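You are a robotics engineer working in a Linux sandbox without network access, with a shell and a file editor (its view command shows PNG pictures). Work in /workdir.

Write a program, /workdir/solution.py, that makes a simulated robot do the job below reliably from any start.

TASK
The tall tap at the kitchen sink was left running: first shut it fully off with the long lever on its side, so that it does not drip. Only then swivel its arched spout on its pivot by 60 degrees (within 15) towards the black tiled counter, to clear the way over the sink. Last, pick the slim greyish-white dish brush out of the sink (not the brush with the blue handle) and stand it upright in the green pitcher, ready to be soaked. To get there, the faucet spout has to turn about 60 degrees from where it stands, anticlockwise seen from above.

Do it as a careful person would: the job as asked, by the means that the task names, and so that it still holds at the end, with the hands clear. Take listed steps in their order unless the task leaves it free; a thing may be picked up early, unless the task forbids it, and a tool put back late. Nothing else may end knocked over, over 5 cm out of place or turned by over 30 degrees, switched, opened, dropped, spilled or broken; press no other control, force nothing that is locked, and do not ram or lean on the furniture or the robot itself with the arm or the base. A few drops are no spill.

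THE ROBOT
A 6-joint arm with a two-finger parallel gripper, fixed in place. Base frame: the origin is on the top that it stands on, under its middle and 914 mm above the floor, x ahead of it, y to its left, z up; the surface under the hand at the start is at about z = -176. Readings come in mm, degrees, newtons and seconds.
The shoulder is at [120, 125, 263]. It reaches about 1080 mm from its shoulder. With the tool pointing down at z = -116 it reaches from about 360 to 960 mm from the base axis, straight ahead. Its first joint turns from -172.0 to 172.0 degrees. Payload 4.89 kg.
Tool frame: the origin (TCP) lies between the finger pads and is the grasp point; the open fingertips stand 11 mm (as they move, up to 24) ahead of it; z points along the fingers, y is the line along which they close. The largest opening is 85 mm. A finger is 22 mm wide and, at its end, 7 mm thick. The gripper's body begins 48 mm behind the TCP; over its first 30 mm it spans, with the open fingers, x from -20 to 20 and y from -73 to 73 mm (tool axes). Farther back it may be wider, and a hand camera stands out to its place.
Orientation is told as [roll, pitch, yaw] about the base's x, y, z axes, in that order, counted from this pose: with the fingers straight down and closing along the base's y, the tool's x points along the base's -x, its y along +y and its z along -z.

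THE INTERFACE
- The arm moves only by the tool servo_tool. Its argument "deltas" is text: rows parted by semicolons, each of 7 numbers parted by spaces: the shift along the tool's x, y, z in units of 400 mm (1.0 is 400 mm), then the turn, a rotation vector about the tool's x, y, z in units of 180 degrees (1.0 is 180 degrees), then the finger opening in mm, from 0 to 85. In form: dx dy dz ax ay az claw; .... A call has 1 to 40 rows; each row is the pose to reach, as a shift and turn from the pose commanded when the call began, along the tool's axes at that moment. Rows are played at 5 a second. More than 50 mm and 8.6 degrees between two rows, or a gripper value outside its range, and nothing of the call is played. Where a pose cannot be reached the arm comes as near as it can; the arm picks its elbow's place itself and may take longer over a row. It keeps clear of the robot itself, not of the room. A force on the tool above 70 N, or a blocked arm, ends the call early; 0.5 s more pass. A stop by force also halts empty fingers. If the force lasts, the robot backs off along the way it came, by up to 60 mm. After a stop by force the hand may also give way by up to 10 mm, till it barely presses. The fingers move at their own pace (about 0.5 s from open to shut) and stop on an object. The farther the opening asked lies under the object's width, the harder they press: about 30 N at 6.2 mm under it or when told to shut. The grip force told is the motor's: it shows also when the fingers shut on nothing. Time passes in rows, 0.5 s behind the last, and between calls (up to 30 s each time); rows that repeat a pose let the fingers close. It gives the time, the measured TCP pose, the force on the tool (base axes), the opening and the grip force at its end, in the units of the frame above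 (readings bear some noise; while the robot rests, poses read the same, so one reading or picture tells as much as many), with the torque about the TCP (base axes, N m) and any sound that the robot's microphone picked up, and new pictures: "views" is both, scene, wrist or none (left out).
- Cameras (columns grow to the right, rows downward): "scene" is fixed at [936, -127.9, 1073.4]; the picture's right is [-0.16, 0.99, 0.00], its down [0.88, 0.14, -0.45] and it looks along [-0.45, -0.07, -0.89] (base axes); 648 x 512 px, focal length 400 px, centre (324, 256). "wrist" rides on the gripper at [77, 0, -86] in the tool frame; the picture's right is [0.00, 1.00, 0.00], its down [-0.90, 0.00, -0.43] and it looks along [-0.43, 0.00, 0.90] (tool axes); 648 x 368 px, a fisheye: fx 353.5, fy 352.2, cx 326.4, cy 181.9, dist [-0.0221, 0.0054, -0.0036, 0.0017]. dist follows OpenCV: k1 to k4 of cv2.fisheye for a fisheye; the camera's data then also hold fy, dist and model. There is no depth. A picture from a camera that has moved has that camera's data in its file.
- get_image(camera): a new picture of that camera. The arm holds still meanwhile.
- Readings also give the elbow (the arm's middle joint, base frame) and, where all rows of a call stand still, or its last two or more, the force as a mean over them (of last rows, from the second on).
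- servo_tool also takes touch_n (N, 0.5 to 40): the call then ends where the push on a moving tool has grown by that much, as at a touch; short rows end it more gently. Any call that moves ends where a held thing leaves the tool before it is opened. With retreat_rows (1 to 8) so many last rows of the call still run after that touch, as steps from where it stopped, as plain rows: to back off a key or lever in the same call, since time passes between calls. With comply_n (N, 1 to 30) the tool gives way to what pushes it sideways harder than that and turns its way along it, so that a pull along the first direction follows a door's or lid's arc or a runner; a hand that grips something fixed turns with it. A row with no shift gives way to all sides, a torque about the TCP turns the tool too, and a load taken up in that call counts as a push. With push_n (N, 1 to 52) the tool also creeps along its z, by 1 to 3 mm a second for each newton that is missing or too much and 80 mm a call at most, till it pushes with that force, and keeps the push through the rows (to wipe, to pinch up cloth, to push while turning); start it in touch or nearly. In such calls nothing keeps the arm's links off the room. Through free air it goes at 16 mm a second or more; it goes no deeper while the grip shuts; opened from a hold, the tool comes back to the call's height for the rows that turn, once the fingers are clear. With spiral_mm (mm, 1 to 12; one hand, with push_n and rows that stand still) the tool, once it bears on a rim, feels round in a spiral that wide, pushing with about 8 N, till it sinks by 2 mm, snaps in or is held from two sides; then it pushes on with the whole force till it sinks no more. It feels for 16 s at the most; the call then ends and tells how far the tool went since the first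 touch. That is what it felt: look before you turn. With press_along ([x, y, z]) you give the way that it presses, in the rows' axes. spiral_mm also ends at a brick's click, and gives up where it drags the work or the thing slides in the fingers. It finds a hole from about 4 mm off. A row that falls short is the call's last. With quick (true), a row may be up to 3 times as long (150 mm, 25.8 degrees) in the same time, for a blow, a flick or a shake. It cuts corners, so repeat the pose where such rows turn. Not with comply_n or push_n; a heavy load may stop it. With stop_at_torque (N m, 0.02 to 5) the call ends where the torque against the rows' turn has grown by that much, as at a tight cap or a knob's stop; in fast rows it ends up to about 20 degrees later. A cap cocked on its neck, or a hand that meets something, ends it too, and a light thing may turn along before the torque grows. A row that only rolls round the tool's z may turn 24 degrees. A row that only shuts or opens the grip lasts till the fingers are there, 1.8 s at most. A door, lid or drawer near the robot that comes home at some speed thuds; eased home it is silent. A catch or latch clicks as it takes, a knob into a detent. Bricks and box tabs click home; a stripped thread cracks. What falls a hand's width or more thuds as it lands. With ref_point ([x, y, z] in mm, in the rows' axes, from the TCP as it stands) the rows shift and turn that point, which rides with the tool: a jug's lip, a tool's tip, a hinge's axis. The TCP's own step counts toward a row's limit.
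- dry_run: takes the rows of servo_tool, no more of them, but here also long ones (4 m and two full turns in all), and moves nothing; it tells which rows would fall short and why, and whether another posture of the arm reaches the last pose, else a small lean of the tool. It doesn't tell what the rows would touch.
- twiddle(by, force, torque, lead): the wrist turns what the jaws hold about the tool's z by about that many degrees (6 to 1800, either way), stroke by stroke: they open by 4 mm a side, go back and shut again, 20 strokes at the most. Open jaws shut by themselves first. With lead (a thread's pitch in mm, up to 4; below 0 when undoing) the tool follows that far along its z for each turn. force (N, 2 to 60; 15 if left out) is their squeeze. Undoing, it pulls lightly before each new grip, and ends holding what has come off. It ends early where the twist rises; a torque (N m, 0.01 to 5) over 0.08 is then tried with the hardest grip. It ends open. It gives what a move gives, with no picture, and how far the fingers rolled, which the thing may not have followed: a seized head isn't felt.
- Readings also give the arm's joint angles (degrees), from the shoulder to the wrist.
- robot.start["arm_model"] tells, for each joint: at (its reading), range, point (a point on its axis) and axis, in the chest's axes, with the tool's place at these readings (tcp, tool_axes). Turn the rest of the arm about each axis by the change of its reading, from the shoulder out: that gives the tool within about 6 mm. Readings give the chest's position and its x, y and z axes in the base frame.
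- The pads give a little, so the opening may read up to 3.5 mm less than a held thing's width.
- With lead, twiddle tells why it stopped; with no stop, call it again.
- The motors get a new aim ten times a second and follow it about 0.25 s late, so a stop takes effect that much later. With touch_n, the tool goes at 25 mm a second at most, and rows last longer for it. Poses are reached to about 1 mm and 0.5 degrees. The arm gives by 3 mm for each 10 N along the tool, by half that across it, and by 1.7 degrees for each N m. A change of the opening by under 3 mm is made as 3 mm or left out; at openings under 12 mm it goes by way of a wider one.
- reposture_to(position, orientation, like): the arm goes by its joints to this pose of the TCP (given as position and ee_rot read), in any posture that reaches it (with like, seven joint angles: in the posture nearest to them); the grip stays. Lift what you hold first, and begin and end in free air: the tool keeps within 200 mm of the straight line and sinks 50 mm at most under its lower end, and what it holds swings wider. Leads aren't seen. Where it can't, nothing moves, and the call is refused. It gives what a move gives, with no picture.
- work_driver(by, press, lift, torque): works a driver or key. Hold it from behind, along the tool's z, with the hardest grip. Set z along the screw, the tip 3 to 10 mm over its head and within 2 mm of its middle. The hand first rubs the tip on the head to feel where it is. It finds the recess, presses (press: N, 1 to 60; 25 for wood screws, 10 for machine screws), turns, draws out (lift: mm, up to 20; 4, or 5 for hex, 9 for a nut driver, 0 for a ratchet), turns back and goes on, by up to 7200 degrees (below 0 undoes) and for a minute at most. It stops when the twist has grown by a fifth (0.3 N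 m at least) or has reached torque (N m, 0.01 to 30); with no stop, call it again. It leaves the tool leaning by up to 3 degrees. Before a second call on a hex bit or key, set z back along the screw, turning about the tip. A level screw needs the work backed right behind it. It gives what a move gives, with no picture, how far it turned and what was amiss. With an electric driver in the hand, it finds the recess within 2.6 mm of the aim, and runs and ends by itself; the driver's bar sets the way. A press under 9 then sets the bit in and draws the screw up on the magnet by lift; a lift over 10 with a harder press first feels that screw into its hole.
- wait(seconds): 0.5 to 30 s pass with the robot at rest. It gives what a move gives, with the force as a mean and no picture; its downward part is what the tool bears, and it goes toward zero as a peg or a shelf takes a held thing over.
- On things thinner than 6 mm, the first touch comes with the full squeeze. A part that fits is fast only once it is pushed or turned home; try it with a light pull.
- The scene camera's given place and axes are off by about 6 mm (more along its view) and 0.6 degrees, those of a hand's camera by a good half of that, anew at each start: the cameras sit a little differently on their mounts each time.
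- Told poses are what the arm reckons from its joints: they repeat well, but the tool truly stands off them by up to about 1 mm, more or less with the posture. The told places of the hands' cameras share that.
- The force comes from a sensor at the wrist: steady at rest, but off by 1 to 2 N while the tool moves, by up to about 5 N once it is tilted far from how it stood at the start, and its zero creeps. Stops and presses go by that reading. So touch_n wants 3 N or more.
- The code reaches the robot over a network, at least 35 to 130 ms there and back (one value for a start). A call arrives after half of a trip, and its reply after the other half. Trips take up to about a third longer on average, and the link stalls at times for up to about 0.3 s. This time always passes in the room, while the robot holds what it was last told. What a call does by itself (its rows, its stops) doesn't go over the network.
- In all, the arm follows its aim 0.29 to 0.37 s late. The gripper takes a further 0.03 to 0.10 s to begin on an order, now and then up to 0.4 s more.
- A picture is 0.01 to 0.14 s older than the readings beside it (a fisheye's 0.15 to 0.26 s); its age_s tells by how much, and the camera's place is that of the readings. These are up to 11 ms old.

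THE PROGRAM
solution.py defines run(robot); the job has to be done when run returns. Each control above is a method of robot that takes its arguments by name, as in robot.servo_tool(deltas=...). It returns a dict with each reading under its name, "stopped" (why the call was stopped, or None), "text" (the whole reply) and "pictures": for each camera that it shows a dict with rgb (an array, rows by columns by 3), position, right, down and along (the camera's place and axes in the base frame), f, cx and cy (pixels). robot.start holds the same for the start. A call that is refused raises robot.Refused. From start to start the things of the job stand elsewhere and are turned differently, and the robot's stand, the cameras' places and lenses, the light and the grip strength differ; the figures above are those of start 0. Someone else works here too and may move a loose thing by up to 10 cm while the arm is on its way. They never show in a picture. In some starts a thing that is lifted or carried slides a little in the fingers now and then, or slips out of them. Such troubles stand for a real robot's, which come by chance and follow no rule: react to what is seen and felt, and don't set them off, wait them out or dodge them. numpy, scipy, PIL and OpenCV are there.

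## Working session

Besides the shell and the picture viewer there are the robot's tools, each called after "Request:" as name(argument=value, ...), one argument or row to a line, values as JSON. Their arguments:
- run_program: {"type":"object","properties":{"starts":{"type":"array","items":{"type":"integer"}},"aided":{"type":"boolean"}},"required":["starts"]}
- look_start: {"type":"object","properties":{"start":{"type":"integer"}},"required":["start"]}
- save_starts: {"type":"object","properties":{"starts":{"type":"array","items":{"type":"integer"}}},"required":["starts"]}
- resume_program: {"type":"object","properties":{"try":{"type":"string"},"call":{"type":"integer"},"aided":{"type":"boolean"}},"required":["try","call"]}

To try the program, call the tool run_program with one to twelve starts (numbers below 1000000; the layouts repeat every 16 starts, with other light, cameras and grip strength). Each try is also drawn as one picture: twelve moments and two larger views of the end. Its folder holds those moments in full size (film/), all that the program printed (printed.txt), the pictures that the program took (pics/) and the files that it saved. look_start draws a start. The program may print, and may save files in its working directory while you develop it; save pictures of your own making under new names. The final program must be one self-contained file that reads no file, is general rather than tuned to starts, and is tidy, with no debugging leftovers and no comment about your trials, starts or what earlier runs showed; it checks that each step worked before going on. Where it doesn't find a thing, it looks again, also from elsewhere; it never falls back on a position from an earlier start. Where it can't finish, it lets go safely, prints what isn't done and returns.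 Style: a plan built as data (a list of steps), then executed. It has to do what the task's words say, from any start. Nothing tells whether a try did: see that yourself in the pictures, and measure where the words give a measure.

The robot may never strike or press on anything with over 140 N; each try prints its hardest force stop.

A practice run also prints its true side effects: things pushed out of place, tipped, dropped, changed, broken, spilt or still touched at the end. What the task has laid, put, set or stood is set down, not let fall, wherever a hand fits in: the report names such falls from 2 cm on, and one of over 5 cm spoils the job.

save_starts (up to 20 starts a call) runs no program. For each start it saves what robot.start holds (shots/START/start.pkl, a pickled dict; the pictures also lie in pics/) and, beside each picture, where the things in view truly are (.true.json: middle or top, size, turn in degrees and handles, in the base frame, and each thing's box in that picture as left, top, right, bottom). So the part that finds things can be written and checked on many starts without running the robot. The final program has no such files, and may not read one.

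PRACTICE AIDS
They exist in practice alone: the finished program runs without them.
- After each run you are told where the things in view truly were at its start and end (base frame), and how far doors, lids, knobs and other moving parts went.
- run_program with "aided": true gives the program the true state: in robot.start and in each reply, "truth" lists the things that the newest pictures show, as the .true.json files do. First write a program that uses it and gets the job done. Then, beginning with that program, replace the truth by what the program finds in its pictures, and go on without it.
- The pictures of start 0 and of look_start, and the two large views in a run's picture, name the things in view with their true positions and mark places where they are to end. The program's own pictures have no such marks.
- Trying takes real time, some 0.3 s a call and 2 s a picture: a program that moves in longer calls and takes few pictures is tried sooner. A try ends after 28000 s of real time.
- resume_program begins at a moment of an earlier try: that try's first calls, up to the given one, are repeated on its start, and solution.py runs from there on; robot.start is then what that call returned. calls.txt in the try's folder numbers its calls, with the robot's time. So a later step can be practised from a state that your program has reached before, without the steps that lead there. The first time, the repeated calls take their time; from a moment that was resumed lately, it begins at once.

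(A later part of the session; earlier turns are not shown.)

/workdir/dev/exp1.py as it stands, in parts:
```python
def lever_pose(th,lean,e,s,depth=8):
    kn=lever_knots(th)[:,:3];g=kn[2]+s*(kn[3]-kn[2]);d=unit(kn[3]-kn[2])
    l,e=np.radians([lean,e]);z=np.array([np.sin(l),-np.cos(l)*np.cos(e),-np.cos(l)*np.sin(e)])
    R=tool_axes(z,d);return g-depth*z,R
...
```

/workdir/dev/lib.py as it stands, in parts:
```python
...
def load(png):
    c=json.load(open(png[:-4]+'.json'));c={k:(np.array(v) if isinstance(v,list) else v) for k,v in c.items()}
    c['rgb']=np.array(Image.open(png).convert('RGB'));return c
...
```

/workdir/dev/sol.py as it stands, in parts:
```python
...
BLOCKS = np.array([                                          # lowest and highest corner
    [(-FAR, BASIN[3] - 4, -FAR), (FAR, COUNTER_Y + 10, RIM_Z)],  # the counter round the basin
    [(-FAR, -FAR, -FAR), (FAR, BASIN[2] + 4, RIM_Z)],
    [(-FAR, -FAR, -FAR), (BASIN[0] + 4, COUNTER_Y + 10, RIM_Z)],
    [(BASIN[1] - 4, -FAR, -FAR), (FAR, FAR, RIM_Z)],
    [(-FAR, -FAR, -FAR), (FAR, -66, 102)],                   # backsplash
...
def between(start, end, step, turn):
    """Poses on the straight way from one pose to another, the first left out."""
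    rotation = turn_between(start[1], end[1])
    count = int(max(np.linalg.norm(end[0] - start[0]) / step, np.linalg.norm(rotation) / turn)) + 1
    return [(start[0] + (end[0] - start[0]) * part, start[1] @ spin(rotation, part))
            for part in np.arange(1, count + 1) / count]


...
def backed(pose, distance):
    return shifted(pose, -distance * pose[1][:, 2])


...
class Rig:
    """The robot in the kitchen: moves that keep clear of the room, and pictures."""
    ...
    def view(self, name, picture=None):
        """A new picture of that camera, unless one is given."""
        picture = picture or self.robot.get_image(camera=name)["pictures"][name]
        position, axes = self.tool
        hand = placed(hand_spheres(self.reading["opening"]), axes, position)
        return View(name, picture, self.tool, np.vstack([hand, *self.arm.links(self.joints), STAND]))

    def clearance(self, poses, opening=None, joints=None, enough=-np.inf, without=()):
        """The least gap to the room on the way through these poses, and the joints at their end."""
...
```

```bash
cd /workdir/dev; cat parts/10_geometry.py parts/20_shapes.py parts/30_views.py
```

```text
import cv2
import numpy as np
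from scipy import ndimage
from scipy.spatial.distance import cdist
from scipy.spatial.transform import Rotation

X, Y, Z = np.eye(3)
DOWN = np.diag([-1.0, 1.0, -1.0])


class Trouble(Exception):
    """A step could not be done or could not be confirmed."""


# ---------------------------------------------------------------- geometry

def unit(v):
    v = np.asarray(v, float)
    return v / np.maximum(np.linalg.norm(v, axis=-1, keepdims=True), 1e-9)


def spin(axis, degrees):
    """Rotation matrix about a unit axis."""
    return cv2.Rodrigues(np.asarray(axis, float) * np.radians(degrees))[0]


def turn_between(a, b):
    """Rotation vector (degrees, in the axes a) that takes the axes a to the axes b."""
    return Rotation.from_matrix(a.T @ b).as_rotvec(degrees=True)


def tool_axes(z, towards_x):
    """Tool axes with the fingers along z and the hand camera on the side of towards_x."""
    z = unit(z)
    x = unit(towards_x - np.dot(towards_x, z) * z)
    return np.stack([x, np.cross(z, x), z], axis=1)


def heading(azimuth, dip=0.0):
    """Unit vector at an azimuth from x, dipping below the horizontal (degrees)."""
    a, d = np.radians([azimuth, dip])
    return np.array([np.cos(a) * np.cos(d), np.sin(a) * np.cos(d), -np.sin(d)])


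def balls(knots, step=20.0):
    """Spheres (x, y, z, radius) along a tube given by its knots (x, y, z, radius)."""
    knots = np.asarray(knots, float)
    return np.vstack([np.linspace(a, b, int(np.linalg.norm((b - a)[:3]) / step) + 2)
                      for a, b in zip(knots, knots[1:])])


def placed(spheres, axes, origin):
    """Spheres or knots, turned by the axes and shifted to the origin."""
    spheres = np.asarray(spheres, float)
    return np.c_[spheres[:, :3] @ axes.T + origin, spheres[:, 3]]


# ---------------------------------------------------------------- shapes
# The shapes are given in the sink's own frame (mm): the origin lies under the spout's
# pivot, x runs along the wall away from the black tiles, y from the wall over the basin.

RIM_Z = 4.0
RIM = (-400.0, 437.0, -66.0, 449.0)          # steel top: x from, to, y from, to
BASIN = (-343.0, 399.0, 50.0, 407.0)         # its opening
TILES_X = -421.0
COUNTER_Y = 497.0
DRAIN = np.array([30.0, 210.0, -186.0])
LEVER_PIVOT = np.array([0.0, 0.0, 75.0])     # the lever turns about x and is shut at 0 degrees
LEVER = np.array([(-28, 0, 0, 22), (-65, 0, -2, 21), (-127, 0, 11, 13), (-197, 0, 66, 6.5)])
SPOUT = np.array([(0, 0, 135, 13.5)]
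                 + [(0, 105 - 105 * np.cos(t), 295 + 105 * np.sin(t), 13.5)
                    for t in np.radians(np.linspace(0, 155, 12))]
                 + [(0, 247, 232, 24)])
TAP_BODY = [(0, 0, 5, 30), (0, 0, 110, 28)]
SMALL_TAP = [(-296, -10, 0, 18), (-296, -10, 100, 8), (-296, -10, 235, 7), (-293, 15, 282, 7),
             (-289, 60, 296, 7), (-284, 110, 280, 7), (-280, 145, 232, 7)]
SOAP = [(265, -10, 5, 42), (270, -10, 145, 35)]
FAR = 3000.0
BLOCKS = np.array([                                          # lowest and highest corner
    [(-FAR, BASIN[3] - 4, -FAR), (FAR, COUNTER_Y + 10, RIM_Z)],  # the counter round the basin
    [(-FAR, -FAR, -FAR), (FAR, BASIN[2] + 4, RIM_Z)],
    [(-FAR, -FAR, -FAR), (BASIN[0] + 4, COUNTER_Y + 10, RIM_Z)],
    [(BASIN[1] - 4, -FAR, -FAR), (FAR, FAR, RIM_Z)],
    [(-FAR, -FAR, -FAR), (FAR, -66, 102)],                   # backsplash
    [(-FAR, -FAR, -FAR), (FAR, -78, FAR)],                   # wall and window
    [(-FAR, -FAR, 200), (FAR, -62, 310)],                    # moulding
    [(-FAR, -FAR, 280), (FAR, -20, 310)],                    # sill
    [(-FAR, -FAR, 310), (FAR, -5, 690)],                     # its plants
])


def lever_knots(angle):
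    return placed(LEVER, spin(X, angle), LEVER_PIVOT)


def spout_knots(angle):
    return placed(SPOUT, spin(Z, angle), 0.0)


# ---------------------------------------------------------------- pictures

class View:
    """One picture with its camera, and a mask of what the robot itself does not hide."""

    def __init__(self, name, picture, tool, robot_spheres):
        self.name, self.lens, self.tool = name, picture, tool
        self.origin = tool[0] + tool[1] @ CAMERA_IN_TOOL if name == "wrist" else np.array(picture["position"])
        self.axes = unit([picture["right"], picture["down"], picture["along"]]).T
        self.rgb = np.asarray(picture["rgb"], np.float32)
        red, green, blue = np.moveaxis(self.rgb, 2, 0)
        self.colour = np.dstack([(red + green + blue) / 3, red - blue, 2 * green - red - blue])
        self.free = np.zeros(red.shape, np.uint8)
        self.free[3:-3, 3:-3] = 1
        local = (robot_spheres[:, :3] - self.origin) @ self.axes
        for centre, radius in zip(local, robot_spheres[:, 3]):
            distance = np.linalg.norm(centre)
            if centre[2] > max(radius, 0.4 * distance):
                size = picture["f"] * (radius + 4) / (distance if name == "wrist" else centre[2])
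                cv2.circle(self.free, np.int32(self.pixels(centre)), int(size) + 4, 0, -1)

    def pixels(self, local):
        """Pixel places of points given in the camera's axes."""
        lens = self.lens
        x, y, z = np.moveaxis(local, -1, 0)
        if lens.get("model") == "fisheye":
            radius = np.hypot(x, y) + 1e-9
            angle = np.minimum(np.arctan2(radius, z), 1.4)
            scale = angle * np.polyval([*lens["dist"][::-1], 1.0], angle ** 2) / radius
        else:
            scale = 1 / np.maximum(z, 1.0)
        return np.stack([lens["cx"] + lens["f"] * x * scale,
                         lens["cy"] + lens.get("fy", lens["f"]) * y * scale], axis=-1)


def sample(image, pixels, border=cv2.BORDER_REPLICATE):
    """Values of an image at pixel places of any shape."""
    flat = np.clip(pixels.reshape(-1, 2), -1e4, 1e4).astype(np.float32)
    padded = np.vstack([flat, np.zeros((-len(flat) % 1024, 2), np.float32)]).reshape(-1, 1024, 2)
    values = cv2.remap(image, padded, None, cv2.INTER_LINEAR, borderMode=border)
    return values.reshape(-1, *image.shape[2:])[:len(flat)].reshape(pixels.shape[:-1] + image.shape[2:])


def flat_grid(x_from, x_to, y_from, y_to, step, z):
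    """Points of a level plane, as rows along y and columns along x."""
    xs, ys = np.meshgrid(np.arange(x_from, x_to, step), np.arange(y_from, y_to, step))
    return np.dstack([xs, ys, np.full(xs.shape, float(z))])


def tube_outline(knots, eye, step):
    """Points, tangents and outward normals of a tube's two edges as seen from the eye."""
    points, tangents, normals = [], [], []
    for a, b in zip(knots, knots[1:]):
        count = max(1, round(np.linalg.norm((b - a)[:3]) / step))
        middle = a + np.outer((np.arange(count) + 0.5) / count, b - a)
        side = unit(np.cross((b - a)[:3], middle[:, :3] - eye))
        for normal in (side, -side):
            points.append(middle[:, :3] + normal * middle[:, 3:])
            tangents.append(unit((b - a)[:3] + normal * (b - a)[3]))
            normals.append(normal)
    return np.vstack(points), np.vstack(tangents), np.vstack(normals)


def straight_outline(start, end, outward, step=25.0):
    """Points, tangents and outward normals of a straight edge."""
    start, end = np.array(start, float), np.array(end, float)
    points = np.linspace(start, end, int(np.linalg.norm(end - start) / step) + 1)
    return points, np.tile(unit(end - start), (len(points), 1)), np.tile(outward, (len(points), 1))


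def sink_edges():
    """The sink's straight edges, each with the change of colour expected across it."""
    x0, x1, _, y1 = RIM
    bx0, bx1, by0, by1 = BASIN
    warmer, either = (0.0, 1.0, 0.0), None
    return [
        (straight_outline((x0 + 15, y1, RIM_Z), (x1 - 15, y1, RIM_Z), Y), warmer),
        (straight_outline((x0, 40, RIM_Z), (x0, y1 - 15, RIM_Z), -X), warmer),
        (straight_outline((x1, 60, RIM_Z), (x1, y1 - 15, RIM_Z), X), warmer),
        (straight_outline((TILES_X, -40, 0), (TILES_X, COUNTER_Y - 20, 0), X), (0.5, 0.8, 0.0)),
        (straight_outline((bx0 + 50, by1, RIM_Z), (bx1 - 50, by1, RIM_Z), Y), either),
        (straight_outline((bx0 + 50, by0, RIM_Z), (bx1 - 50, by0, RIM_Z), -Y), either),
        (straight_outline((bx0, by0 + 50, RIM_Z), (bx0, by1 - 50, RIM_Z), -X), either),
        (straight_outline((bx1, by0 + 50, RIM_Z), (bx1, by1 - 50, RIM_Z), X), either),
    ]


def hand_camera_shift(views):
    """How far the hand camera sits from its told place, from the pads of the wide open fingers."""
    edges = []
    for side in (-1, 1):
        inner, steel, outer = side * 42.6, side * 43.9, side * 50.0
        edges += [straight_outline((11, steel, -23), (11, steel, 8), side * Y, 3),
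                  straight_outline((11, steel + side, -26.5), (11, outer - side, -26.5), Z, 1),
                  straight_outline((11, steel + side, 9.3), (11, outer - side, 9.3), Z, 1),
                  straight_outline((-11, inner, -22), (-11, inner, 6), -X, 3),
                  straight_outline((-6, inner, 11), (6, inner, 11), Z, 3)]
    points, _, normals = (np.vstack(part) for part in zip(*edges))
    shift = np.zeros(3)
    for reach, count in ((11, 23), (1.5, 13)):
        steps = np.linspace(-reach, reach, count)
        shifts = shift + np.stack(np.meshgrid(steps, steps, 1.6 * steps), axis=-1).reshape(-1, 1, 3)
        score = 0
        for view in views:
            tcp, axes = view.tool
            bright, dark = (sample(view.colour[..., 0].copy(), view.pixels(
                ((points + gap * normals) @ axes.T + tcp - view.origin) @ view.axes - shifts))
                for gap in (0.04 * reach + 0.35, -0.04 * reach - 0.35))
            score = score + np.tanh(np.abs(np.log((bright + 10) / (dark + 10))) * 2).mean(axis=1)
        shift = shifts[np.argmax(score), 0]
    return shift


class Kitchen:
    """Where the sink stands, how its tap is set and how the cameras sit on their mounts.

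    All of it is one vector, fitted to the edges seen in the pictures taken so far.
    """

    SINK, LEVER_ANGLE, SPOUT_ANGLE = slice(0, 4), 4, 5
    MOUNT = {"wrist": slice(6, 12), "scene": slice(12, 18)}
    SPREAD = np.array([50, 50, 3, 5, 10, 10] + [0.5, 0.5, 1] + [0.35] * 3 + [6, 6, 10] + [0.6] * 3)
    PADS = np.array([0.0, 35.0, 100.0])      # the hand camera's tilt is counted about the pads

    def __init__(self, x=0.0, y=0.0, yaw=0.0, hand_shift=(0.0, 0.0, 0.0)):
        self.state = np.r_[x, y, 0.0, yaw, 45.0, 0.0, hand_shift, np.zeros(9)]
        self.prior = self.state.copy()

    lever = property(lambda self: self.state[self.LEVER_ANGLE])
    spout = property(lambda self: self.state[self.SPOUT_ANGLE])

    def frame(self, state=None):
        """Origin and axes of the sink's frame in the robot's base frame."""
        sink = (self.state if state is None else state)[self.SINK]
        return sink[:3], spin(Z, sink[3])

    def camera(self, view, state=None):
        """True place and axes of a view's camera in the sink's frame."""
        state = self.state if state is None else state
        origin, axes = self.frame(state)
        error = state[self.MOUNT[view.name]]
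        tilt = spin(error[3:], 1.0)
        shift = error[:3] + (self.PADS - tilt @ self.PADS if view.name == "wrist" else 0.0)
        return axes.T @ (view.origin + view.axes @ shift - origin), axes.T @ view.axes @ tilt

    def project(self, view, points, state=None):
        eye, axes = self.camera(view, state)
        return view.pixels((points - eye) @ axes)

    def seen(self, view, points, image=None):
        """What a view shows at these points, and whether it shows them at all."""
        pixels = self.project(view, points)
        free = sample(view.free, pixels, cv2.BORDER_CONSTANT) > 0
        return sample(view.colour if image is None else image, pixels), free

    def edge_strength(self, view, outline, change, reach):
        """Edge strength across each point of an outline, every half pixel within the reach."""
        points, tangents, normals = outline
        pixels = self.project(view, points)
        along = unit(self.project(view, points + tangents) - pixels)
        across = along[:, ::-1] * [1, -1]
        across *= np.sign(np.sum(across * (self.project(view, points + normals) - pixels), 1))[:, None]
        offsets = np.arange(-reach - 1, reach + 1.25, 0.5)
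        spots = (pixels[:, None, None] + across[:, None, None] * offsets[:, None, None]
                 + along[:, None, None] * np.arange(-3, 4, 1.5)[:, None])
        profile = sample(view.colour, spots).mean(axis=2)
        slope = profile[:, 4:] - profile[:, :-4]
        strength = (np.linalg.norm(slope * [0.6, 1.0, 1.2], axis=2) if change is None
                    else np.maximum(slope @ change, 0))
        free = sample(view.free, spots[:, [0, -1], 2], cv2.BORDER_CONSTANT).all(axis=1)
        return strength * free[:, None], offsets[2:-2], pixels, across, free

    def outlines(self, view, state, parts):
        """The named parts' outlines in a view, each with its change of colour."""
        eye = self.camera(view, state)[0]
        found = sink_edges() if "sink" in parts else []
        if "lever" in parts:
            found = found + [(tube_outline(lever_knots(state[self.LEVER_ANGLE])[1:], eye, 8.0), None)]
        if "spout" in parts:
            found = found + [(tube_outline(spout_knots(state[self.SPOUT_ANGLE]), eye, 16.0), None)]
        return found

    def match(self, view, parts, reach):
        """The nearest strong edge for each outline point: pixel, direction and weight."""
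        rows = []
        for outline, change in self.outlines(view, self.state, parts):
            strength, offsets, pixels, across, free = self.edge_strength(view, outline, change, reach)
            best = np.argmax(strength * np.exp(-0.7 * (offsets / reach) ** 2), axis=1)
            near = np.abs(offsets - offsets[best][:, None]) <= 1.0
            peak = (strength * near) ** 3
            offset = peak @ offsets / (peak.sum(axis=1) + 1e-6)
            weight = np.clip((strength[np.arange(len(best)), best] - 5) / 20, 0, 1)
            rows.append(np.c_[pixels + across * offset[:, None], across, weight, free])
        return np.vstack(rows)

    def misfit(self, view, parts, matches, state):
        points = np.vstack([outline[0] for outline, _ in self.outlines(view, state, parts)])
        return np.sum((self.project(view, points, state) - matches[:, :2]) * matches[:, 2:4], axis=1)

    def fit(self, shown, reaches):
        """Fits the state to (view, parts) pairs; gives the share of the edges that agree."""
        for reach in reaches:
            matches = [self.match(view, parts, reach) for view, parts in shown]
            weight, free = np.vstack(matches)[:, 4:].T

            def misfits(state):
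                return np.concatenate([self.misfit(view, parts, m, state)
                                       for (view, parts), m in zip(shown, matches)])

            error = misfits(self.state)
            slopes = np.stack([(misfits(self.state + step) - error) * 100
                               for step in np.diag(self.SPREAD) / 100], axis=1)
            drift, change = (self.state - self.prior) / self.SPREAD, np.zeros(len(self.SPREAD))
            for scale in np.geomspace(reach / 2, max(0.7, reach / 6), 6):
                trust = 0.1 * weight / (1 + ((error + slopes @ change) / scale) ** 2) ** 2
                change = -np.linalg.solve(slopes.T * trust @ slopes + np.eye(len(change)),
                                          slopes.T * trust @ error + drift)
            self.state = self.state + change * self.SPREAD
        return np.sum(weight * (np.abs(error + slopes @ change) < 1.2)) / (free.sum() + 10)

    def measure_angle(self, views, part, angles):
        """The angle at which the lever's or spout's outline fits best, and how clearly."""
        index = self.LEVER_ANGLE if part == "lever" else self.SPOUT_ANGLE
        scores = []
        for angle in angles:
            state, strengths = self.state.copy(), []
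            state[index] = angle
            for view in views:
                (outline, _), = self.outlines(view, state, [part])
                strength, _, _, _, free = self.edge_strength(view, outline, None, 0.5)
                strengths.append(np.tanh(strength.mean(axis=1)[free] / 25))
            strengths = np.concatenate(strengths)
            scores.append(strengths.sum() / (len(strengths) + 10))
        return angles[np.argmax(scores)], np.max(scores) - np.median(scores)


def search_sink(views):
    """The likeliest rough places (x, y, yaw) of grey steel framed by wood, with black tiles at one end."""
    step, size, half = 10.0, 1800, 700
    grid = flat_grid(-size, size, -size, size, step, RIM_Z)
    plain = Kitchen()
    wood, black, count = np.zeros((3, *grid.shape[:2]), np.float32)
    for view in views:
        colour, free = plain.seen(view, grid)
        warmth = colour[..., 1] / (colour[..., 0] + 25)
        wood += free * np.clip((warmth - 0.42) / 0.25, -1, 1)
        black += free * np.clip((60 - colour[..., 0]) / 25, -1, 1)
        count += free
    maps = np.dstack([wood, black]) / np.maximum(count, 1)[..., None]

    around, found = flat_grid(-half, half + 1, -half, half + 1, step, 0), []
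    for yaw in range(-180, 180, 3):
        x, y, _ = np.moveaxis(around @ spin(Z, yaw), 2, 0)

        def inside(x0, x1, y0, y1):
            return ((x > x0) & (x < x1) & (y > y0) & (y < y1)).astype(np.float32)

        steel = inside(*RIM)
        frame = inside(TILES_X, RIM[1] + 50, RIM[2] - 50, COUNTER_Y) - steel
        border = steel - inside(RIM[0] + 50, RIM[1] - 50, RIM[2] + 50, RIM[3] - 50)
        tiles = inside(TILES_X - 90, TILES_X, RIM[2], COUNTER_Y - 40)
        steel, frame, border, tiles = (part / part.sum() for part in (steel, frame, border, tiles))
        pattern = np.dstack([frame - (border + steel) / 2, (tiles - frame) / 3])
        _, score, _, (column, row) = cv2.minMaxLoc(cv2.matchTemplate(maps, pattern, cv2.TM_CCORR))
        found.append((score, column * step - size + half, row * step - size + half, yaw))
    return [place for _, *place in sorted(found, reverse=True)[:5]]


def locate_sink(views):
    """The kitchen fitted to these views, and the share of the sink's edges that they confirm."""
    shift, fits = hand_camera_shift([view for view in views if view.name == "wrist"]), []
    for place in search_sink(views):
        kitchen = Kitchen(*place, shift)
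        fits.append((kitchen.fit([(view, ["sink"]) for view in views], (14, 10, 6, 4, 3)), kitchen))
    share, kitchen = max(fits, key=lambda fit: fit[0])
    return kitchen, share
```

```bash
cd /workdir/dev; cat parts/40_arm.py parts/50_motion.py; cat exp1.py logwrap.py; cat lib.py dv.py
```

```text
# ---------------------------------------------------------------- the arm

WRIST_TO_TCP = 242.0
CAMERA_IN_TOOL = np.array([77.0, 0.0, -86.0])
CAMERA_AXES = tool_axes([-0.43, 0.0, 0.90], X)
STAND = np.vstack([balls([(-74, -162, 100, 24), (-74, -162, 1100, 24)], 30),
                   balls([(60, 0, 100, 75), (60, 0, 290, 65)], 40)])


def hand_spheres(opening):
    """The wrist, the gripper and its camera, in the tool's frame."""
    half = opening / 2
    tip = 24 - 13 * (opening / 85) ** 2
    tubes = [[(0, 0, -262, 41), (0, 0, -100, 40)],
             [(40, 0, -120, 12), (83, 0, -103, 24)],
             [(-46, 0, -110, 18), (-46, 0, -78, 18)]]
    for side in (-1, 1):
        tubes.append([(0, side * 20, -80, 22), (0, side * (22 + 0.75 * half), -52, 20),
                      (0, side * (half + 12), tip - 45, 14)])
        tubes += [[(edge, side * (half + 5), tip - 35, 6), (edge, side * (half + 3.5), tip - 4.5, 4.5)]
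                  for edge in (-7, 7)]
    return np.vstack([balls(tube, 12) for tube in tubes])


class Arm:
    """Kinematics and rough shape of the arm, in the base frame."""

    MOVING = [0, 1, 3, 4, 5, 6]

    def __init__(self, start):
        model, chest = start["arm_model"], np.array(start["chest position"])
        self.at, self.range, self.points, self.joint_axes = (
            np.array(model[key], float)[self.MOVING] for key in ("at", "range", "point", "axis"))
        self.points, self.joint_axes = self.points + chest, unit(self.joint_axes)
        self.tcp, self.axes = model["tcp"] + chest, unit(model["tool_axes"]).T

    def forward(self, joints):
        """Tool position and axes, and a point and the axis of each joint."""
        turn, shift, points, axes = np.eye(3), np.zeros(3), [], []
        for point, axis, change in zip(self.points, self.joint_axes, joints - self.at):
            points.append(turn @ point + shift)
            axes.append(turn @ axis)
            turn = turn @ spin(axis, change)
            shift = points[-1] - turn @ point
        return turn @ self.tcp + shift, turn @ self.axes, np.array(points), np.array(axes)

    def inverse(self, position, axes, joints):
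        """Joint angles near the given ones for a pose, or None if it is out of easy reach."""
        for _ in range(25):
            tcp, tool, points, hinges = self.forward(joints)
            error = np.r_[position - tcp, 200 * cv2.Rodrigues(axes @ tool.T)[0].ravel()]
            if np.linalg.norm(error) < 1.0:
                within = np.all((joints > self.range[:, 0] + 4) & (joints < self.range[:, 1] - 4))
                return joints if within and joints[2] > 12 and abs(joints[4]) > 15 else None
            slopes = np.r_[np.cross(hinges, tcp - points).T, 200 * hinges.T]
            change = np.degrees(np.linalg.solve(slopes.T @ slopes + 10 * np.eye(6), slopes.T @ error))
            joints = joints + change * min(1.0, 15 / np.abs(change).max())
        return None

    def links(self, joints):
        """Spheres round the links: the upper arm with the elbow, and the forearm with the wrist."""
        tcp, tool, points, hinges = self.forward(joints)
        _, shoulder, elbow, wrist, bend, _ = points
        left, centre = hinges[1], tcp - WRIST_TO_TCP * tool[:, 2]
        extra = (centre - bend) / 10

        def link(a, b, radius, count):
            return np.c_[np.linspace(a, b, count), np.full(count, radius)]

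        upper = [link(shoulder, elbow + 131 * left, 58, 10), link(elbow + 140 * left, elbow, 60, 5)]
        lower = [link(elbow, wrist, 40, 20), link(wrist - 20 * left, wrist + 120 * left, 41, 8),
                 link(bend - extra, centre + extra, 41, 7)]
        return np.vstack(upper), np.vstack(lower)


# ---------------------------------------------------------------- moving and looking
# A pose is a pair (position, axes). The poses below are in the sink's frame.

def gap_to_room(spheres, things):
    """The least distance from these spheres to the sink, the walls and the things (spheres too)."""
    centres, radii = spheres[:, :3], spheres[:, 3]
    outside = np.maximum(BLOCKS[:, 0] - centres[:, None], centres[:, None] - BLOCKS[:, 1])
    blocks = np.linalg.norm(np.maximum(outside, 0), axis=2) + np.minimum(outside.max(axis=2), 0)
    others = cdist(centres, things[:, :3]) - things[:, 3]
    return np.min(np.minimum(blocks.min(axis=1), others.min(axis=1)) - radii)


def between(start, end, step, turn):
    """Poses on the straight way from one pose to another, the first left out."""
    rotation = turn_between(start[1], end[1])
    count = int(max(np.linalg.norm(end[0] - start[0]) / step, np.linalg.norm(rotation) / turn)) + 1
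    return [(start[0] + (end[0] - start[0]) * part, start[1] @ spin(rotation, part))
            for part in np.arange(1, count + 1) / count]


def shifted(pose, shift):
    return pose[0] + shift, pose[1]


def backed(pose, distance):
    return shifted(pose, -distance * pose[1][:, 2])


def looking(eye, target, camera_side):
    """The pose that puts the hand camera at the eye, aimed at the target."""
    axes = tool_axes(np.subtract(target, eye), np.asarray(camera_side, float)) @ CAMERA_AXES.T
    return eye - axes @ CAMERA_IN_TOOL, axes


class Rig:
    """The robot in the kitchen: moves that keep clear of the room, and pictures."""

    def __init__(self, robot):
        self.robot, self.reading, self.arm = robot, robot.start, Arm(robot.start)
        self.opening = 85.0
        self.kitchen = Kitchen()
        self.loose = np.zeros((0, 4))      # spheres round loose things to keep clear of
        self.load = np.zeros((0, 4))       # spheres round what is held, in the tool's frame

    @property
    def joints(self):
        return np.array(self.reading["joint angles"])[Arm.MOVING]

    @property
    def tool(self):
        """The tool's pose in the base frame."""
        turn = Rotation.from_euler("xyz", self.reading["ee_rot"], degrees=True).as_matrix()
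        return np.array(self.reading["position"], float), turn @ DOWN

    @property
    def pose(self):
        (origin, frame), (position, axes) = self.kitchen.frame(), self.tool
        return frame.T @ (position - origin), frame.T @ axes

    @property
    def force(self):
        return self.kitchen.frame()[1].T @ self.reading["wrist_force"]

    def view(self, name, picture=None):
        """A new picture of that camera, unless one is given."""
        picture = picture or self.robot.get_image(camera=name)["pictures"][name]
        position, axes = self.tool
        hand = placed(hand_spheres(self.reading["opening"]), axes, position)
        return View(name, picture, self.tool, np.vstack([hand, *self.arm.links(self.joints), STAND]))

    def clearance(self, poses, opening=None, joints=None, enough=-np.inf, without=()):
        """The least gap to the room on the way through these poses, and the joints at their end."""
        origin, frame = self.kitchen.frame()
        joints = self.joints if joints is None else joints
        hand = np.vstack([hand_spheres(self.opening if opening is None else opening), self.load])
        things = {"tap": np.vstack([balls(TAP_BODY), balls(SMALL_TAP, 10), balls(SOAP)]),
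                  "spout": balls(spout_knots(self.kitchen.spout), 10),
                  "lever": balls(lever_knots(self.kitchen.lever), 10),
                  "stand": placed(STAND, frame.T, -frame.T @ origin), "loose": self.loose}
        for_arm = np.vstack(list(things.values()))
        for_hand = np.vstack([spheres for name, spheres in things.items() if name not in without])
        least = np.inf
        for position, axes in poses:
            joints = self.arm.inverse(frame @ position + origin, frame @ axes, joints)
            if joints is None:
                return -np.inf, None
            upper, lower = (placed(part, frame.T, -frame.T @ origin) for part in self.arm.links(joints))
            least = min(least, gap_to_room(upper, things["spout"]), gap_to_room(lower, for_arm),
                        gap_to_room(placed(hand, axes, position), for_hand))
            if least < enough:
                break
        return least, joints

    def play(self, poses, opening=None, **options):
        """Plays poses as rows, one call's worth at a time; gives the reason of a stop, if any."""
        self.opening = self.opening if opening is None else opening
        poses = list(poses) + [poses[-1]]
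        for first in range(0, len(poses), 40):
            position, axes = self.pose
            rows = [np.r_[axes.T @ (p - position) / 400, turn_between(axes, a) / 180, self.opening]
                    for p, a in poses[first:first + 40]]
            text = "; ".join(" ".join(f"{value:.5f}" for value in row) for row in rows)
            self.reading = self.robot.servo_tool(deltas=text, **options)
            if self.reading["stopped"]:
                break
        return self.reading["stopped"]

    def wait(self, seconds=0.5):
        self.reading = self.robot.wait(seconds=seconds)

    def set_opening(self, opening):
        self.play([self.pose] * 3, opening)
        return self.reading["opening"]

    def move(self, *goals, opening=None, step=30.0):
        """Moves through free air along straight lines, and checks that the hand got there."""
        way = [pose for a, b in zip([self.pose, *goals], goals) for pose in between(a, b, step, step / 5)]
        stopped = self.play(way, opening)
        if not stopped and np.linalg.norm(self.pose[0] - goals[-1][0]) > 1.5:
            self.wait()
            if 1.5 < np.linalg.norm(self.pose[0] - goals[-1][0]) < 12:
                stopped = self.play(between(self.pose, goals[-1], step, step / 5))
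        if stopped or np.linalg.norm(self.pose[0] - goals[-1][0]) > 6:
            raise Trouble(f"the hand did not get where it was sent ({stopped or 'it fell short'})")

    def route(self, goal, opening=None, wanted=35.0):
        """The stops on a way to the goal that keeps clear of the room, with its least gap."""
        start, best = self.pose, (-np.inf, None)
        over_edge = (np.array([-130.0, 380.0, 500.0]), start[1] @ spin(turn_between(start[1], goal[1]), 0.5))
        leaving = [[]] + [[shifted(start, shift)] for shift in (120 * Y, 120 * Z, 150 * (Y + Z))]
        arriving = [[]] + [[shifted(goal, shift)] for shift in (120 * Y, 120 * Z, 150 * (Y + Z))]
        ways = [a + middle + b for middle in ([], [over_edge]) for a in leaving for b in arriving]
        here, joints = self.clearance([start], opening)
        there, _ = self.clearance([goal], opening, self.clearance(between(start, goal, 80, 15), opening)[1])
        wanted = min(wanted, here - 2, there - 2) if joints is not None else wanted
        for stops in sorted(ways, key=len):
            stops = stops + [goal]
            poses = [pose for a, b in zip([start, *stops], stops) for pose in between(a, b, 25, 8)]
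            gap, _ = self.clearance(poses, opening, enough=best[0])
            if gap > best[0]:
                best = (gap, stops)
            if gap >= wanted > -np.inf:
                break
        return best[0] - min(here, 0.0), best[1]

    def travel(self, goal, opening=None, step=36.0):
        """Goes to a pose by a way that keeps clear of the room."""
        gap, stops = self.route(goal, opening)
        if not gap > -3:
            raise Trouble("no clear way for the arm")
        self.move(*stops, opening=opening, step=step)


def lever_pose(th,lean,e,s,depth=8):
    kn=lever_knots(th)[:,:3];g=kn[2]+s*(kn[3]-kn[2]);d=unit(kn[3]-kn[2])
    l,e=np.radians([lean,e]);z=np.array([np.sin(l),-np.cos(l)*np.cos(e),-np.cos(l)*np.sin(e)])
    R=tool_axes(z,d);return g-depth*z,R
def run(robot):
    rig=Rig(robot)
    V=[rig.view(n,p) for n,p in robot.start['pictures'].items()]
    rig.kitchen,g=locate_sink(V);print(g,rig.kitchen.state)
    rig.travel(looking((-170,330,620),(-20,170,0),-X))
    V+=[rig.view('wrist'),rig.view('scene')]
    rig.kitchen,g=locate_sink(V);k=rig.kitchen;print(g,k.state)
    for eye,t in(((-230,300,420),(-100,30,100)),):
        rig.travel(looking(eye,t,(-.5,0,-1)));V.append(rig.view('wrist'))
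    print(k.fit([(v,['sink','spout','lever']) for v in V],(6,4,3,2)),k.state)
    G=lambda th:lever_pose(th,10,35,.6)
    rig.travel(backed(G(45),110),opening=38);V.append(rig.view('wrist'))
    print(k.fit([(v,['sink','spout','lever']) for v in V],(6,4,3,2)),k.state)
    print(rig.clearance(between(rig.pose,G(45),10,5),without=['lever']))
    rig.move(backed(G(45),40));rig.view('wrist')
    rig.play(between(rig.pose,G(45),8,5),touch_n=6);rig.view('wrist')
    rig.set_opening(0)
    for th in range(40,-16,-5):
        rig.play(between(rig.pose,G(th),2,2));print(th,rig.pose[0]-G(th)[0],rig.force,rig.force@spin(X,th)@Y)
        if th in(20,0):rig.view('wrist')
    rig.view('wrist');print(rig.reading['text'])
    rig.set_opening(38);rig.move(backed(rig.pose,110));rig.view('wrist');rig.view('scene')
    rig.travel(looking((-230,300,420),(-100,30,100),(-.5,0,-1)),85);rig.view('wrist')


# ---- development wrapper
class _Log:
    def __init__(s, r):
        s._r = r; s.start = r.start; s.Refused = r.Refused; s.log = [('start', {}, s._lite(r.start))]
    def _lite(s, o):
        o = dict(o); o['pictures'] = {n: {**p, 'rgb': cv2.imencode('.png', np.ascontiguousarray(p['rgb']))[1]} for n, p in (o.get('pictures') or {}).items()}
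        return o
    def __getattr__(s, n):
        def f(**kw):
            o = getattr(s._r, n)(**kw); s.log.append((n, kw, s._lite(o)))
            if n != 'get_image' and VERBOSE: print(' ', len(s.log) - 1, n, {k: v for k, v in kw.items() if k != 'deltas'}, *[o.get(k) for k in ('t', 'position', 'wrist_force', 'moment', 'opening', 'gripper_force', 'stopped')], *[f'{k}={v}' for k, v in o.items() if 'sound' in k or 'hear' in k])
            return o
        return f
VERBOSE = True
_run = run
def run(robot):
    import pickle
    np.set_printoptions(suppress=True, precision=1, linewidth=200)
    w = _Log(robot)
    try: _run(w)
    finally: pickle.dump(w.log, open('log.pkl', 'wb'))
import numpy as np, cv2, pickle, json, glob, os
from PIL import Image
def project(cam,P):
    P=np.asarray(P,float); d=P-np.asarray(cam['position'],float)
    x,y,z=d@np.asarray(cam['right']),d@np.asarray(cam['down']),d@np.asarray(cam['along'])
    if cam.get('model')=='fisheye':
        r=np.hypot(x,y)+1e-9; t=np.arctan2(r,z); k=cam['dist']; t2=t*t
        s=t*(1+t2*(k[0]+t2*(k[1]+t2*(k[2]+t2*k[3]))))/r
        return np.stack([cam['cx']+cam['f']*s*x,cam['cy']+cam['fy']*s*y],-1)
    z=np.maximum(z,1e-3)
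    return np.stack([cam['cx']+cam['f']*x/z,cam['cy']+cam['f']*y/z],-1)
def ray(cam,uv):
    uv=np.asarray(uv,float)
    x=(uv[...,0]-cam['cx'])/cam['f']; y=(uv[...,1]-cam['cy'])/cam.get('fy',cam['f'])
    if cam.get('model')=='fisheye':
        r=np.hypot(x,y)+1e-9;k=cam['dist'];t=r.copy()
        for _ in range(8):
            t2=t*t;t=r/(1+t2*(k[0]+t2*(k[1]+t2*(k[2]+t2*k[3]))))
        x,y,z=x/r*np.sin(t),y/r*np.sin(t),np.cos(t)
    else: z=np.ones_like(x)
    d=x[...,None]*np.asarray(cam['right'])+y[...,None]*np.asarray(cam['down'])+z[...,None]*np.asarray(cam['along'])
    return d/np.linalg.norm(d,axis=-1,keepdims=True)
def tri(obs):
    A=np.zeros((3,3));b=np.zeros(3)
    for cam,uv in obs:
        d=ray(cam,uv);M=np.eye(3)-np.outer(d,d);A+=M;b+=M@np.asarray(cam['position'])
    p=np.linalg.solve(A,b)
    return p,[np.round(project(c,p)-uv,1) for c,uv in obs]
def start(s): return pickle.load(open(f'/workdir/shots/{s}/start.pkl','rb'))
def truth(s):
    seen={}
    for c in ['scene','wrist']:
        for t in json.load(open(f'/workdir/shots/{s}/pics/000_{c}.true.json'))['things']: seen[t['name']]=t
    return seen
def frame(s):
    t=truth(s);a=t['faucet lever']['axis'];p=t['faucet spout']['pivot']
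    return p[0],p[1],np.arctan2(a[1],a[0])
def Rz(a): return np.array([[np.cos(a),-np.sin(a),0],[np.sin(a),np.cos(a),0],[0,0,1]])
def toK(cam,fr):
    R=Rz(fr[2]);c=dict(cam)
    c['position']=R.T@(np.asarray(cam['position'])-[fr[0],fr[1],0])
    for k in('right','down','along'): c[k]=R.T@np.asarray(cam[k])
    return c
def ortho(cam,z,u0,u1,v0,v1,res=1.0):
    U,V=np.meshgrid(np.arange(u0,u1,res),np.arange(v1,v0,-res))
    uv=project(cam,np.stack([U,V,np.full_like(U,z)],-1)).astype(np.float32)
    return cv2.remap(cam['rgb'],uv[...,0],uv[...,1],cv2.INTER_CUBIC)
def grid(im,u0,u1,v0,v1,res=1.0,step=50):
    im=im.copy()
    for u in range(int(np.ceil(u0/step))*step,int(u1),step):
        x=int((u-u0)/res);cv2.line(im,(x,0),(x,8),(255,255,0));cv2.putText(im,str(u),(x-10,20),0,.35,(255,255,0))
        for v in range(int(np.ceil(v0/step))*step,int(v1),step): cv2.circle(im,(x,int((v1-v)/res)),1,(0,255,255),-1)
    for v in range(int(np.ceil(v0/step))*step,int(v1),step):
        y=int((v1-v)/res);cv2.line(im,(0,y),(8,y),(255,255,0));cv2.putText(im,str(v),(10,y+4),0,.35,(255,255,0))
    return im
def save(im,name): Image.fromarray(np.ascontiguousarray(im).astype(np.uint8)).save('/workdir/pics/'+name+'.png')
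def load(png):
    c=json.load(open(png[:-4]+'.json'));c={k:(np.array(v) if isinstance(v,list) else v) for k,v in c.items()}
    c['rgb']=np.array(Image.open(png).convert('RGB'));return c
def mosaic(ims,n,scale=1):
    h=max(i.shape[0] for i in ims);w=max(i.shape[1] for i in ims)
    o=np.zeros((h*((len(ims)+n-1)//n),w*n,3),np.uint8)
    for k,i in enumerate(ims): o[k//n*h:k//n*h+i.shape[0],k%n*w:k%n*w+i.shape[1]]=i
    return o if scale==1 else cv2.resize(o,None,fx=scale,fy=scale,interpolation=cv2.INTER_AREA if scale<1 else cv2.INTER_CUBIC)
ALL=sorted(int(os.path.basename(p)) for p in glob.glob('/workdir/shots/*'))
def plane(cam,o,a,b,B,res=1.0,step=50):
    u0,u1,v0,v1=B
    U,V=np.meshgrid(np.arange(u0,u1,res),np.arange(v1,v0,-res))
    uv=project(cam,np.asarray(o,float)+U[...,None]*np.asarray(a,float)+V[...,None]*np.asarray(b,float)).astype(np.float32)
    im=cv2.remap(cam['rgb'],uv[...,0],uv[...,1],cv2.INTER_CUBIC)
    return grid(im,*B,res,step) if step else im
import lib,time,sys,re,ast,glob,pickle
from sol import *
import sol
np.set_printoptions(suppress=True,precision=1,linewidth=200)
def mkviews(d,arm):
    q=np.array(d['joint angles'])[Arm.MOVING]
    R=Rotation.from_euler('xyz',d['ee_rot'],degrees=True).as_matrix()@DOWN
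    H=placed(hand_spheres(d['opening']),R,np.array(d['position']))
    S=np.vstack([*arm.links(q),H,STAND])
    return {n:View(n,p,(np.array(d['position']),R),S) for n,p in d['pictures'].items()}
def overlay(k,v,parts=('sink','lever','spout'),scale=1,extra=()):
    im=cv2.resize((v.rgb*(.6+.4*v.free[...,None])).astype(np.uint8),None,fx=scale,fy=scale,interpolation=cv2.INTER_CUBIC)
    P=[o[0] for o,_ in k.outlines(v,k.state,parts)]+list(extra)
    for p in P:
        for uv in k.project(v,p): cv2.circle(im,np.int32(((uv+.5)*scale-.5)*16),16,(0,255,255),-1,cv2.LINE_AA,4)
    return im
```

```bash
cd /workdir; ls runs/005_start0 runs/005_start0/*; cat runs/005_start0/printed.txt; cat runs/005_start0/calls.txt; cat dev/o1.py dev/v6.py
```

```text
runs/005_start0/calls.txt
runs/005_start0/film.png
runs/005_start0/log.pkl
runs/005_start0/printed.txt
runs/005_start0/solution.py

runs/005_start0:
calls.txt
film
film.png
log.pkl
pics
printed.txt
solution.py

runs/005_start0/film:
00_0s.png
01_0s.png
02_0s.png
03_3s.png
04_3s.png
05_3s.png
06_3s.png
07_3s.png
08_3s.png
09_8s.png
10_8s.png
11_8s.png

runs/005_start0/pics:
000_scene.json
000_scene.png
000_wrist.json
000_wrist.png
002_wrist.json
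002_wrist.png
003_scene.json
003_scene.png
005_wrist.json
005_wrist.png
0.9469139332860687 [ 618.3 -388.5    0.2    0.1   45.     0.    -3.8   -0.2   -3.1   -0.1   -0.1    0.1    1.    -1.3   -0.5    0.3    0.1   -0.4]
  1 servo_tool {} 2.9 [504.3, -83.8, 522.9] [-0.3, 0.8, 0.0] [-0.09, -0.03, 0.06] 85.2 0.0 None
0.9430921766313801 [ 614.5 -388.9    1.3    0.    45.     0.    -3.8   -0.2   -3.1    0.    -0.     0.1    1.1   -2.     0.1    0.4    0.1   -0.4]
  4 servo_tool {} 7.5 [439.9, -169.2, 360.3] [-0.1, 0.7, -0.4] [-0.13, -0.01, 0.04] 85.2 0.1 None
0.8090036832032973 [ 610.2 -388.5    0.1   -0.    41.     0.1   -3.7   -0.2   -3.2    0.2   -0.     0.    -0.3   -2.6    1.8    0.5    0.2   -0.4]
Traceback (most recent call last):
  File "solution.py", line 654, in run
    try: _run(w)
         ~~~~^^^
  File "solution.py", line 621, in run
    rig.travel(backed(G(45),110),opening=38);V.append(rig.view('wrist'))
    ~~~~~~~~~~^^^^^^^^^^^^^^^^^^^^^^^^^^^^^^
  File "solution.py", line 602, in travel
    raise Trouble("no clear way for the arm")
<run_path>.Trouble: no clear way for the arm
1 2.9 s servo_tool
2 3.0 s get_image
3 3.2 s get_image
4 7.5 s servo_tool
5 7.6 s get_image
from dv import *
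from scipy.optimize import minimize
def gaps(S,obs):
    d=np.maximum(BLOCKS[:,0]-S[:,None,:3],S[:,None,:3]-BLOCKS[:,1])
    b=(np.linalg.norm(np.maximum(d,0),axis=2)+np.minimum(d.max(2),0)-S[:,3:]).min(0)
    o={f'blk{i}':x for i,x in enumerate(b)}
    for n,O in obs.items(): o[n]=(np.linalg.norm(S[:,None,:3]-O[None,:,:3],axis=2)-S[:,3:]-O[:,3]).min()
    return o
OBS={'small':balls(SMALL_TAP,10),'spout':np.vstack([balls(spout_knots(0),10),balls(TAP_BODY)])}
def lever_pose(th,lean,e,s,depth=12):
    kn=lever_knots(th)[:,:3];g=kn[2]+s*(kn[3]-kn[2]);d=unit(kn[3]-kn[2])
    l,e=np.radians([lean,e]);z=np.array([np.sin(l),-np.cos(l)*np.cos(e),-np.cos(l)*np.sin(e)])
    R=tool_axes(z,d);return g-depth*z,R
ST=[]
for s in(0,5,6):
    a=Arm(lib.start(s));fr=lib.frame(s);O=np.array([fr[0],fr[1],0]);F=spin(Z,np.degrees(fr[2]));ST.append((a,O,F,np.array([-35-(45 if s else 0),10,135,170,115,-80.])))
def ev(th,lean,e,s,op=36,verbose=False):
    p,R=lever_pose(th,lean,e,s);best=(1e9,)
    for a,O,F,q0 in ST:
        q=a.inverse(F@p+O,F@R,q0)
        if q is None: return (-99,'ik')
        L=placed(a.links(q)[1],F.T,-F.T@O);H=placed(hand_spheres(op),R,p)
        for n,S in(('arm',L),('hand',H)):
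            for k,v in gaps(S,OBS).items(): best=min(best,(round(v),n,k))
    return best
if __name__=='__main__':
  for s in(.4,.6):
    for th in(45,0):
        print('s',s,'theta',th)
        leans=[-45,-40,-35,-30,-25,0,5,10,15,20];print('   ',*['%10d'%l for l in leans])
        for e in range(65,14,-5):
            print('%3d'%e,*['%4d %s%s'%(c[0],c[1][0],c[-1][-4:]) for c in[ev(th,l,e,s) for l in leans]])
from dv import *
d0=lib.start(0);arm=Arm(d0);V=[mkviews(d0,arm)]
for i,l in enumerate(open('../runs/004_start0/printed.txt'),1):
    m=re.findall(r'\[.*?\]',l)
    if len(m)<4: continue
    d={'position':ast.literal_eval(m[1]),'ee_rot':ast.literal_eval(m[2]),'joint angles':ast.literal_eval(m[3]),'opening':85.2,'pictures':{c:lib.load(f'../runs/004_start0/pics/{i:03d}_{c}.png') for c in('wrist','scene')}}
    V.append(mkviews(d,arm))
for v in V: print(hand_camera_shift([v['wrist']]),end='')
k,g=locate_sink([V[0]['scene']]+[V[i]['wrist'] for i in(0,1,2)]);print(g,k.state)
shown=[(V[0]['scene'],['sink','spout','lever'])]+[(V[i]['wrist'],['sink','spout','lever']) for i in(0,1,2,3,4,6,7,8,9,10,12)]
print(k.fit(shown,(8,6,4,3,2)),k.state)
print(k.measure_angle([V[3]['wrist']],'lever',np.arange(-10,70.)),k.measure_angle([V[2]['wrist']],'spout',np.arange(-90,90.)),k.measure_angle([V[0]['scene']],'spout',np.arange(-90,90.)))
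S=[tube_outline(np.array(SMALL_TAP,float),k.camera(V[3]['wrist'])[0],15)[0]]
lib.save(lib.mosaic([overlay(k,V[i]['wrist'],extra=[balls(SMALL_TAP)[:,:3]]) for i in(1,2,3,6,8,12)],2),'a')
np.set_printoptions(precision=2)
for v in V:
    w=v['wrist'];p,R=w.tool
    print((w.origin-p)@R,w.origin-p-R@[77,0,-86],turn_between(R@np.array([[0,1,0],[-.9026,0,-.4305],[-.4305,0,.9026]]).T,w.axes),w.lens['age_s'])
```

View /workdir/start0/pics/000_scene.png

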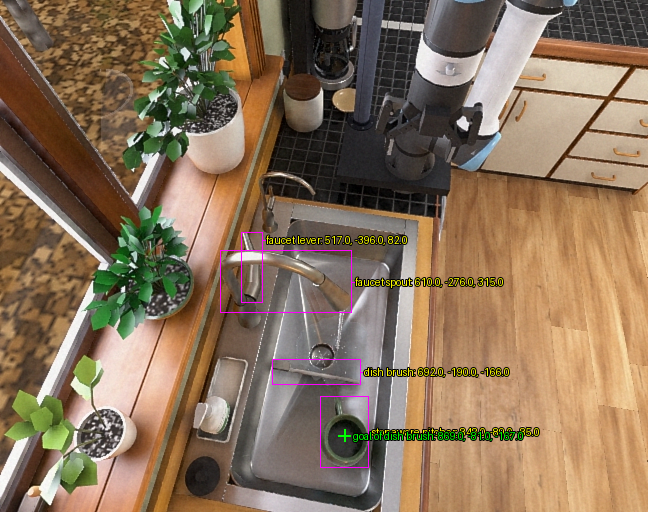

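```bash
cd /workdir/dev; cat >> dv.py <<'EOF'
def readlog(run):
    L=pickle.load(open(glob.glob(f'/workdir/runs/{run:03d}_*/log.pkl')[0] if isinstance(run,int) else f'/workdir/runs/{run}/log.pkl','rb'))
    for _,_,o in L:
        for p in o['pictures'].values(): p['rgb']=cv2.imdecode(p['rgb'],cv2.IMREAD_UNCHANGED)
    return L
class Fake:
    def __init__(s,start): s.start=start
def logviews(L):
    rig=Rig(Fake(L[0][2]));out=[]
    for i,(n,kw,o) in enumerate(L):
        if 'position' in o and n!='get_image': rig.reading=o
        for c,p in o['pictures'].items():
            v=rig.view(c,p);v.call=i;out.append(v)
    return rig,out
def gaps(S,obs):
    d=np.maximum(BLOCKS[:,0]-S[:,None,:3],S[:,None,:3]-BLOCKS[:,1])
    b=(np.linalg.norm(np.maximum(d,0),axis=2)+np.minimum(d.max(2),0)-S[:,3:]).min(0)
    o={f'blk{i}':x for i,x in enumerate(b)}
    for n,O in obs.items(): o[n]=(np.linalg.norm(S[:,None,:3]-O[None,:,:3],axis=2)-S[:,3:]-O[:,3]).min()
    return o
EOF
cat > d1.py <<'EOF'
from dv import *
from exp1 import lever_pose
import exp1;exp1.__dict__.update(sol.__dict__)
L=readlog(5);rig,V=logviews(L)
print(L[2][2].keys());print(L[4][2]['text'])
k=rig.kitchen;k.state[:6]=610.2,-388.5,0,0,41,0
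G=lambda th:lever_pose(th,10,35,.6)
print(rig.joints,rig.pose)
for goal in(backed(G(45),110),G(45)):
  q=rig.joints
  for p in between(rig.pose,goal,25,8):
    g,q=rig.clearance([p],38,q);print(p[0],round(g,1),q)
    if q is None:break
EOF
python d1.py
```

```text
dict_keys(['stopped', 'text', 'taken', 'pictures'])
t: 7.5
position: [439.9, -169.2, 360.3]
ee_rot: [-19.6, -13.1, -38.0]
wrist_force: [-0.1, 0.7, -0.4]
moment: [-0.13, -0.01, 0.04]
opening: 85.2
gripper_force: 0.1
joint angles: [-30.5, -13.8, 0.0, 120.3, 116.8, 111.1, 7.9]
elbow: [-24.0, 56.9, 676.1]
joints allow a turn about the tool's z of: [160.0, -180.0]
chest position: [-0.0, 0.0, 263.0]
chest axes: [[1.0, 0.0, 0.0], [0.0, 1.0, 0.0], [0.0, 0.0, 1.0]]
[-30.5 -13.8 120.3 116.8 111.1   7.9] (array([-170.3,  219.3,  360.3]), array([[-0.8,  0.6, -0. ],
       [ 0.6,  0.7, -0.4],
       [-0.2, -0.3, -0.9]]))
[-172.   205.2  343.3] 113.2 [-30.6 -12.2 122.9 122.3 114.3   0.3]
[-173.8  191.1  326.2] 104.3 [-30.8 -10.3 125.7 128.6 117.2  -7.6]
[-175.5  177.   309.2] 94.1 [-31.2  -8.1 128.7 136.  119.9 -16.1]
[-177.3  162.9  292.1] 86.7 [-31.8  -5.4 131.6 144.7 122.2 -25.1]
[-179.   148.7  275.1] 83.8 [-32.7  -2.1 134.5 154.5 124.  -34.8]
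[-180.8  134.6  258. ] 79.0 [-33.9   1.9 137.3 165.6 125.1 -45.1]
[-182.5  120.5  241. ] 55.5 [-35.3   6.9 139.6 177.7 125.4 -55.9]
[-184.3  106.4  223.9] 31.7 [-37.1  12.6 141.5 190.4 124.7 -67.1]
[-186.    92.3  206.9] 8.4 [-39.3  18.9 142.9 203.2 123.1 -78.4]
[-187.7   78.2  189.8] -12.8 [-42.   25.5 143.6 215.5 120.4 -89.6]
[-189.5   64.1  172.8] -16.5 [ -45.    32.1  143.9  226.8  116.6 -100.5]
[-170.3  201.9  342.5] 110.8 [-31.2 -11.8 122.6 122.3 113.5   1.2]
[-170.3  184.4  324.6] 99.9 [-32.1  -9.6 124.9 128.4 115.7  -5.7]
[-170.3  167.   306.8] 92.9 [-33.   -7.  127.2 135.2 117.7 -12.9]
[-170.3  149.6  289. ] 88.6 [-34.1  -4.  129.4 142.8 119.5 -20.4]
[-170.3  132.2  271.1] 87.9 [-35.2  -0.5 131.4 151.1 120.9 -28.3]
[-170.3  114.7  253.3] 68.7 [-36.5   3.5 133.2 160.1 122.  -36.5]
[-170.3   97.3  235.5] 43.3 [-37.9   8.1 134.7 169.7 122.6 -44.9]
[-170.4   79.9  217.6] 19.8 [-39.5  13.1 135.7 179.7 122.7 -53.7]
[-170.4   62.5  199.8] 2.0 [-41.2  18.5 136.3 189.7 122.2 -62.5]
[-170.4   45.   182. ] 1.3 [-43.1  24.2 136.4 199.4 121.1 -71.4]
[-170.4   27.6  164.1] 11.6 [-45.2  29.9 136.  208.6 119.4 -80.3]
[-170.4   10.2  146.3] 5.0 [-47.4  35.5 135.2 217.  117.1 -88.9]
[-170.4   -7.2  128.5] 7.7 [-49.8  40.8 133.9 224.4 114.2 -97.3]
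[-170.4  -24.7  110.6] 8.2 [ -52.3   45.8  132.2  230.8  110.9 -105.5]
```

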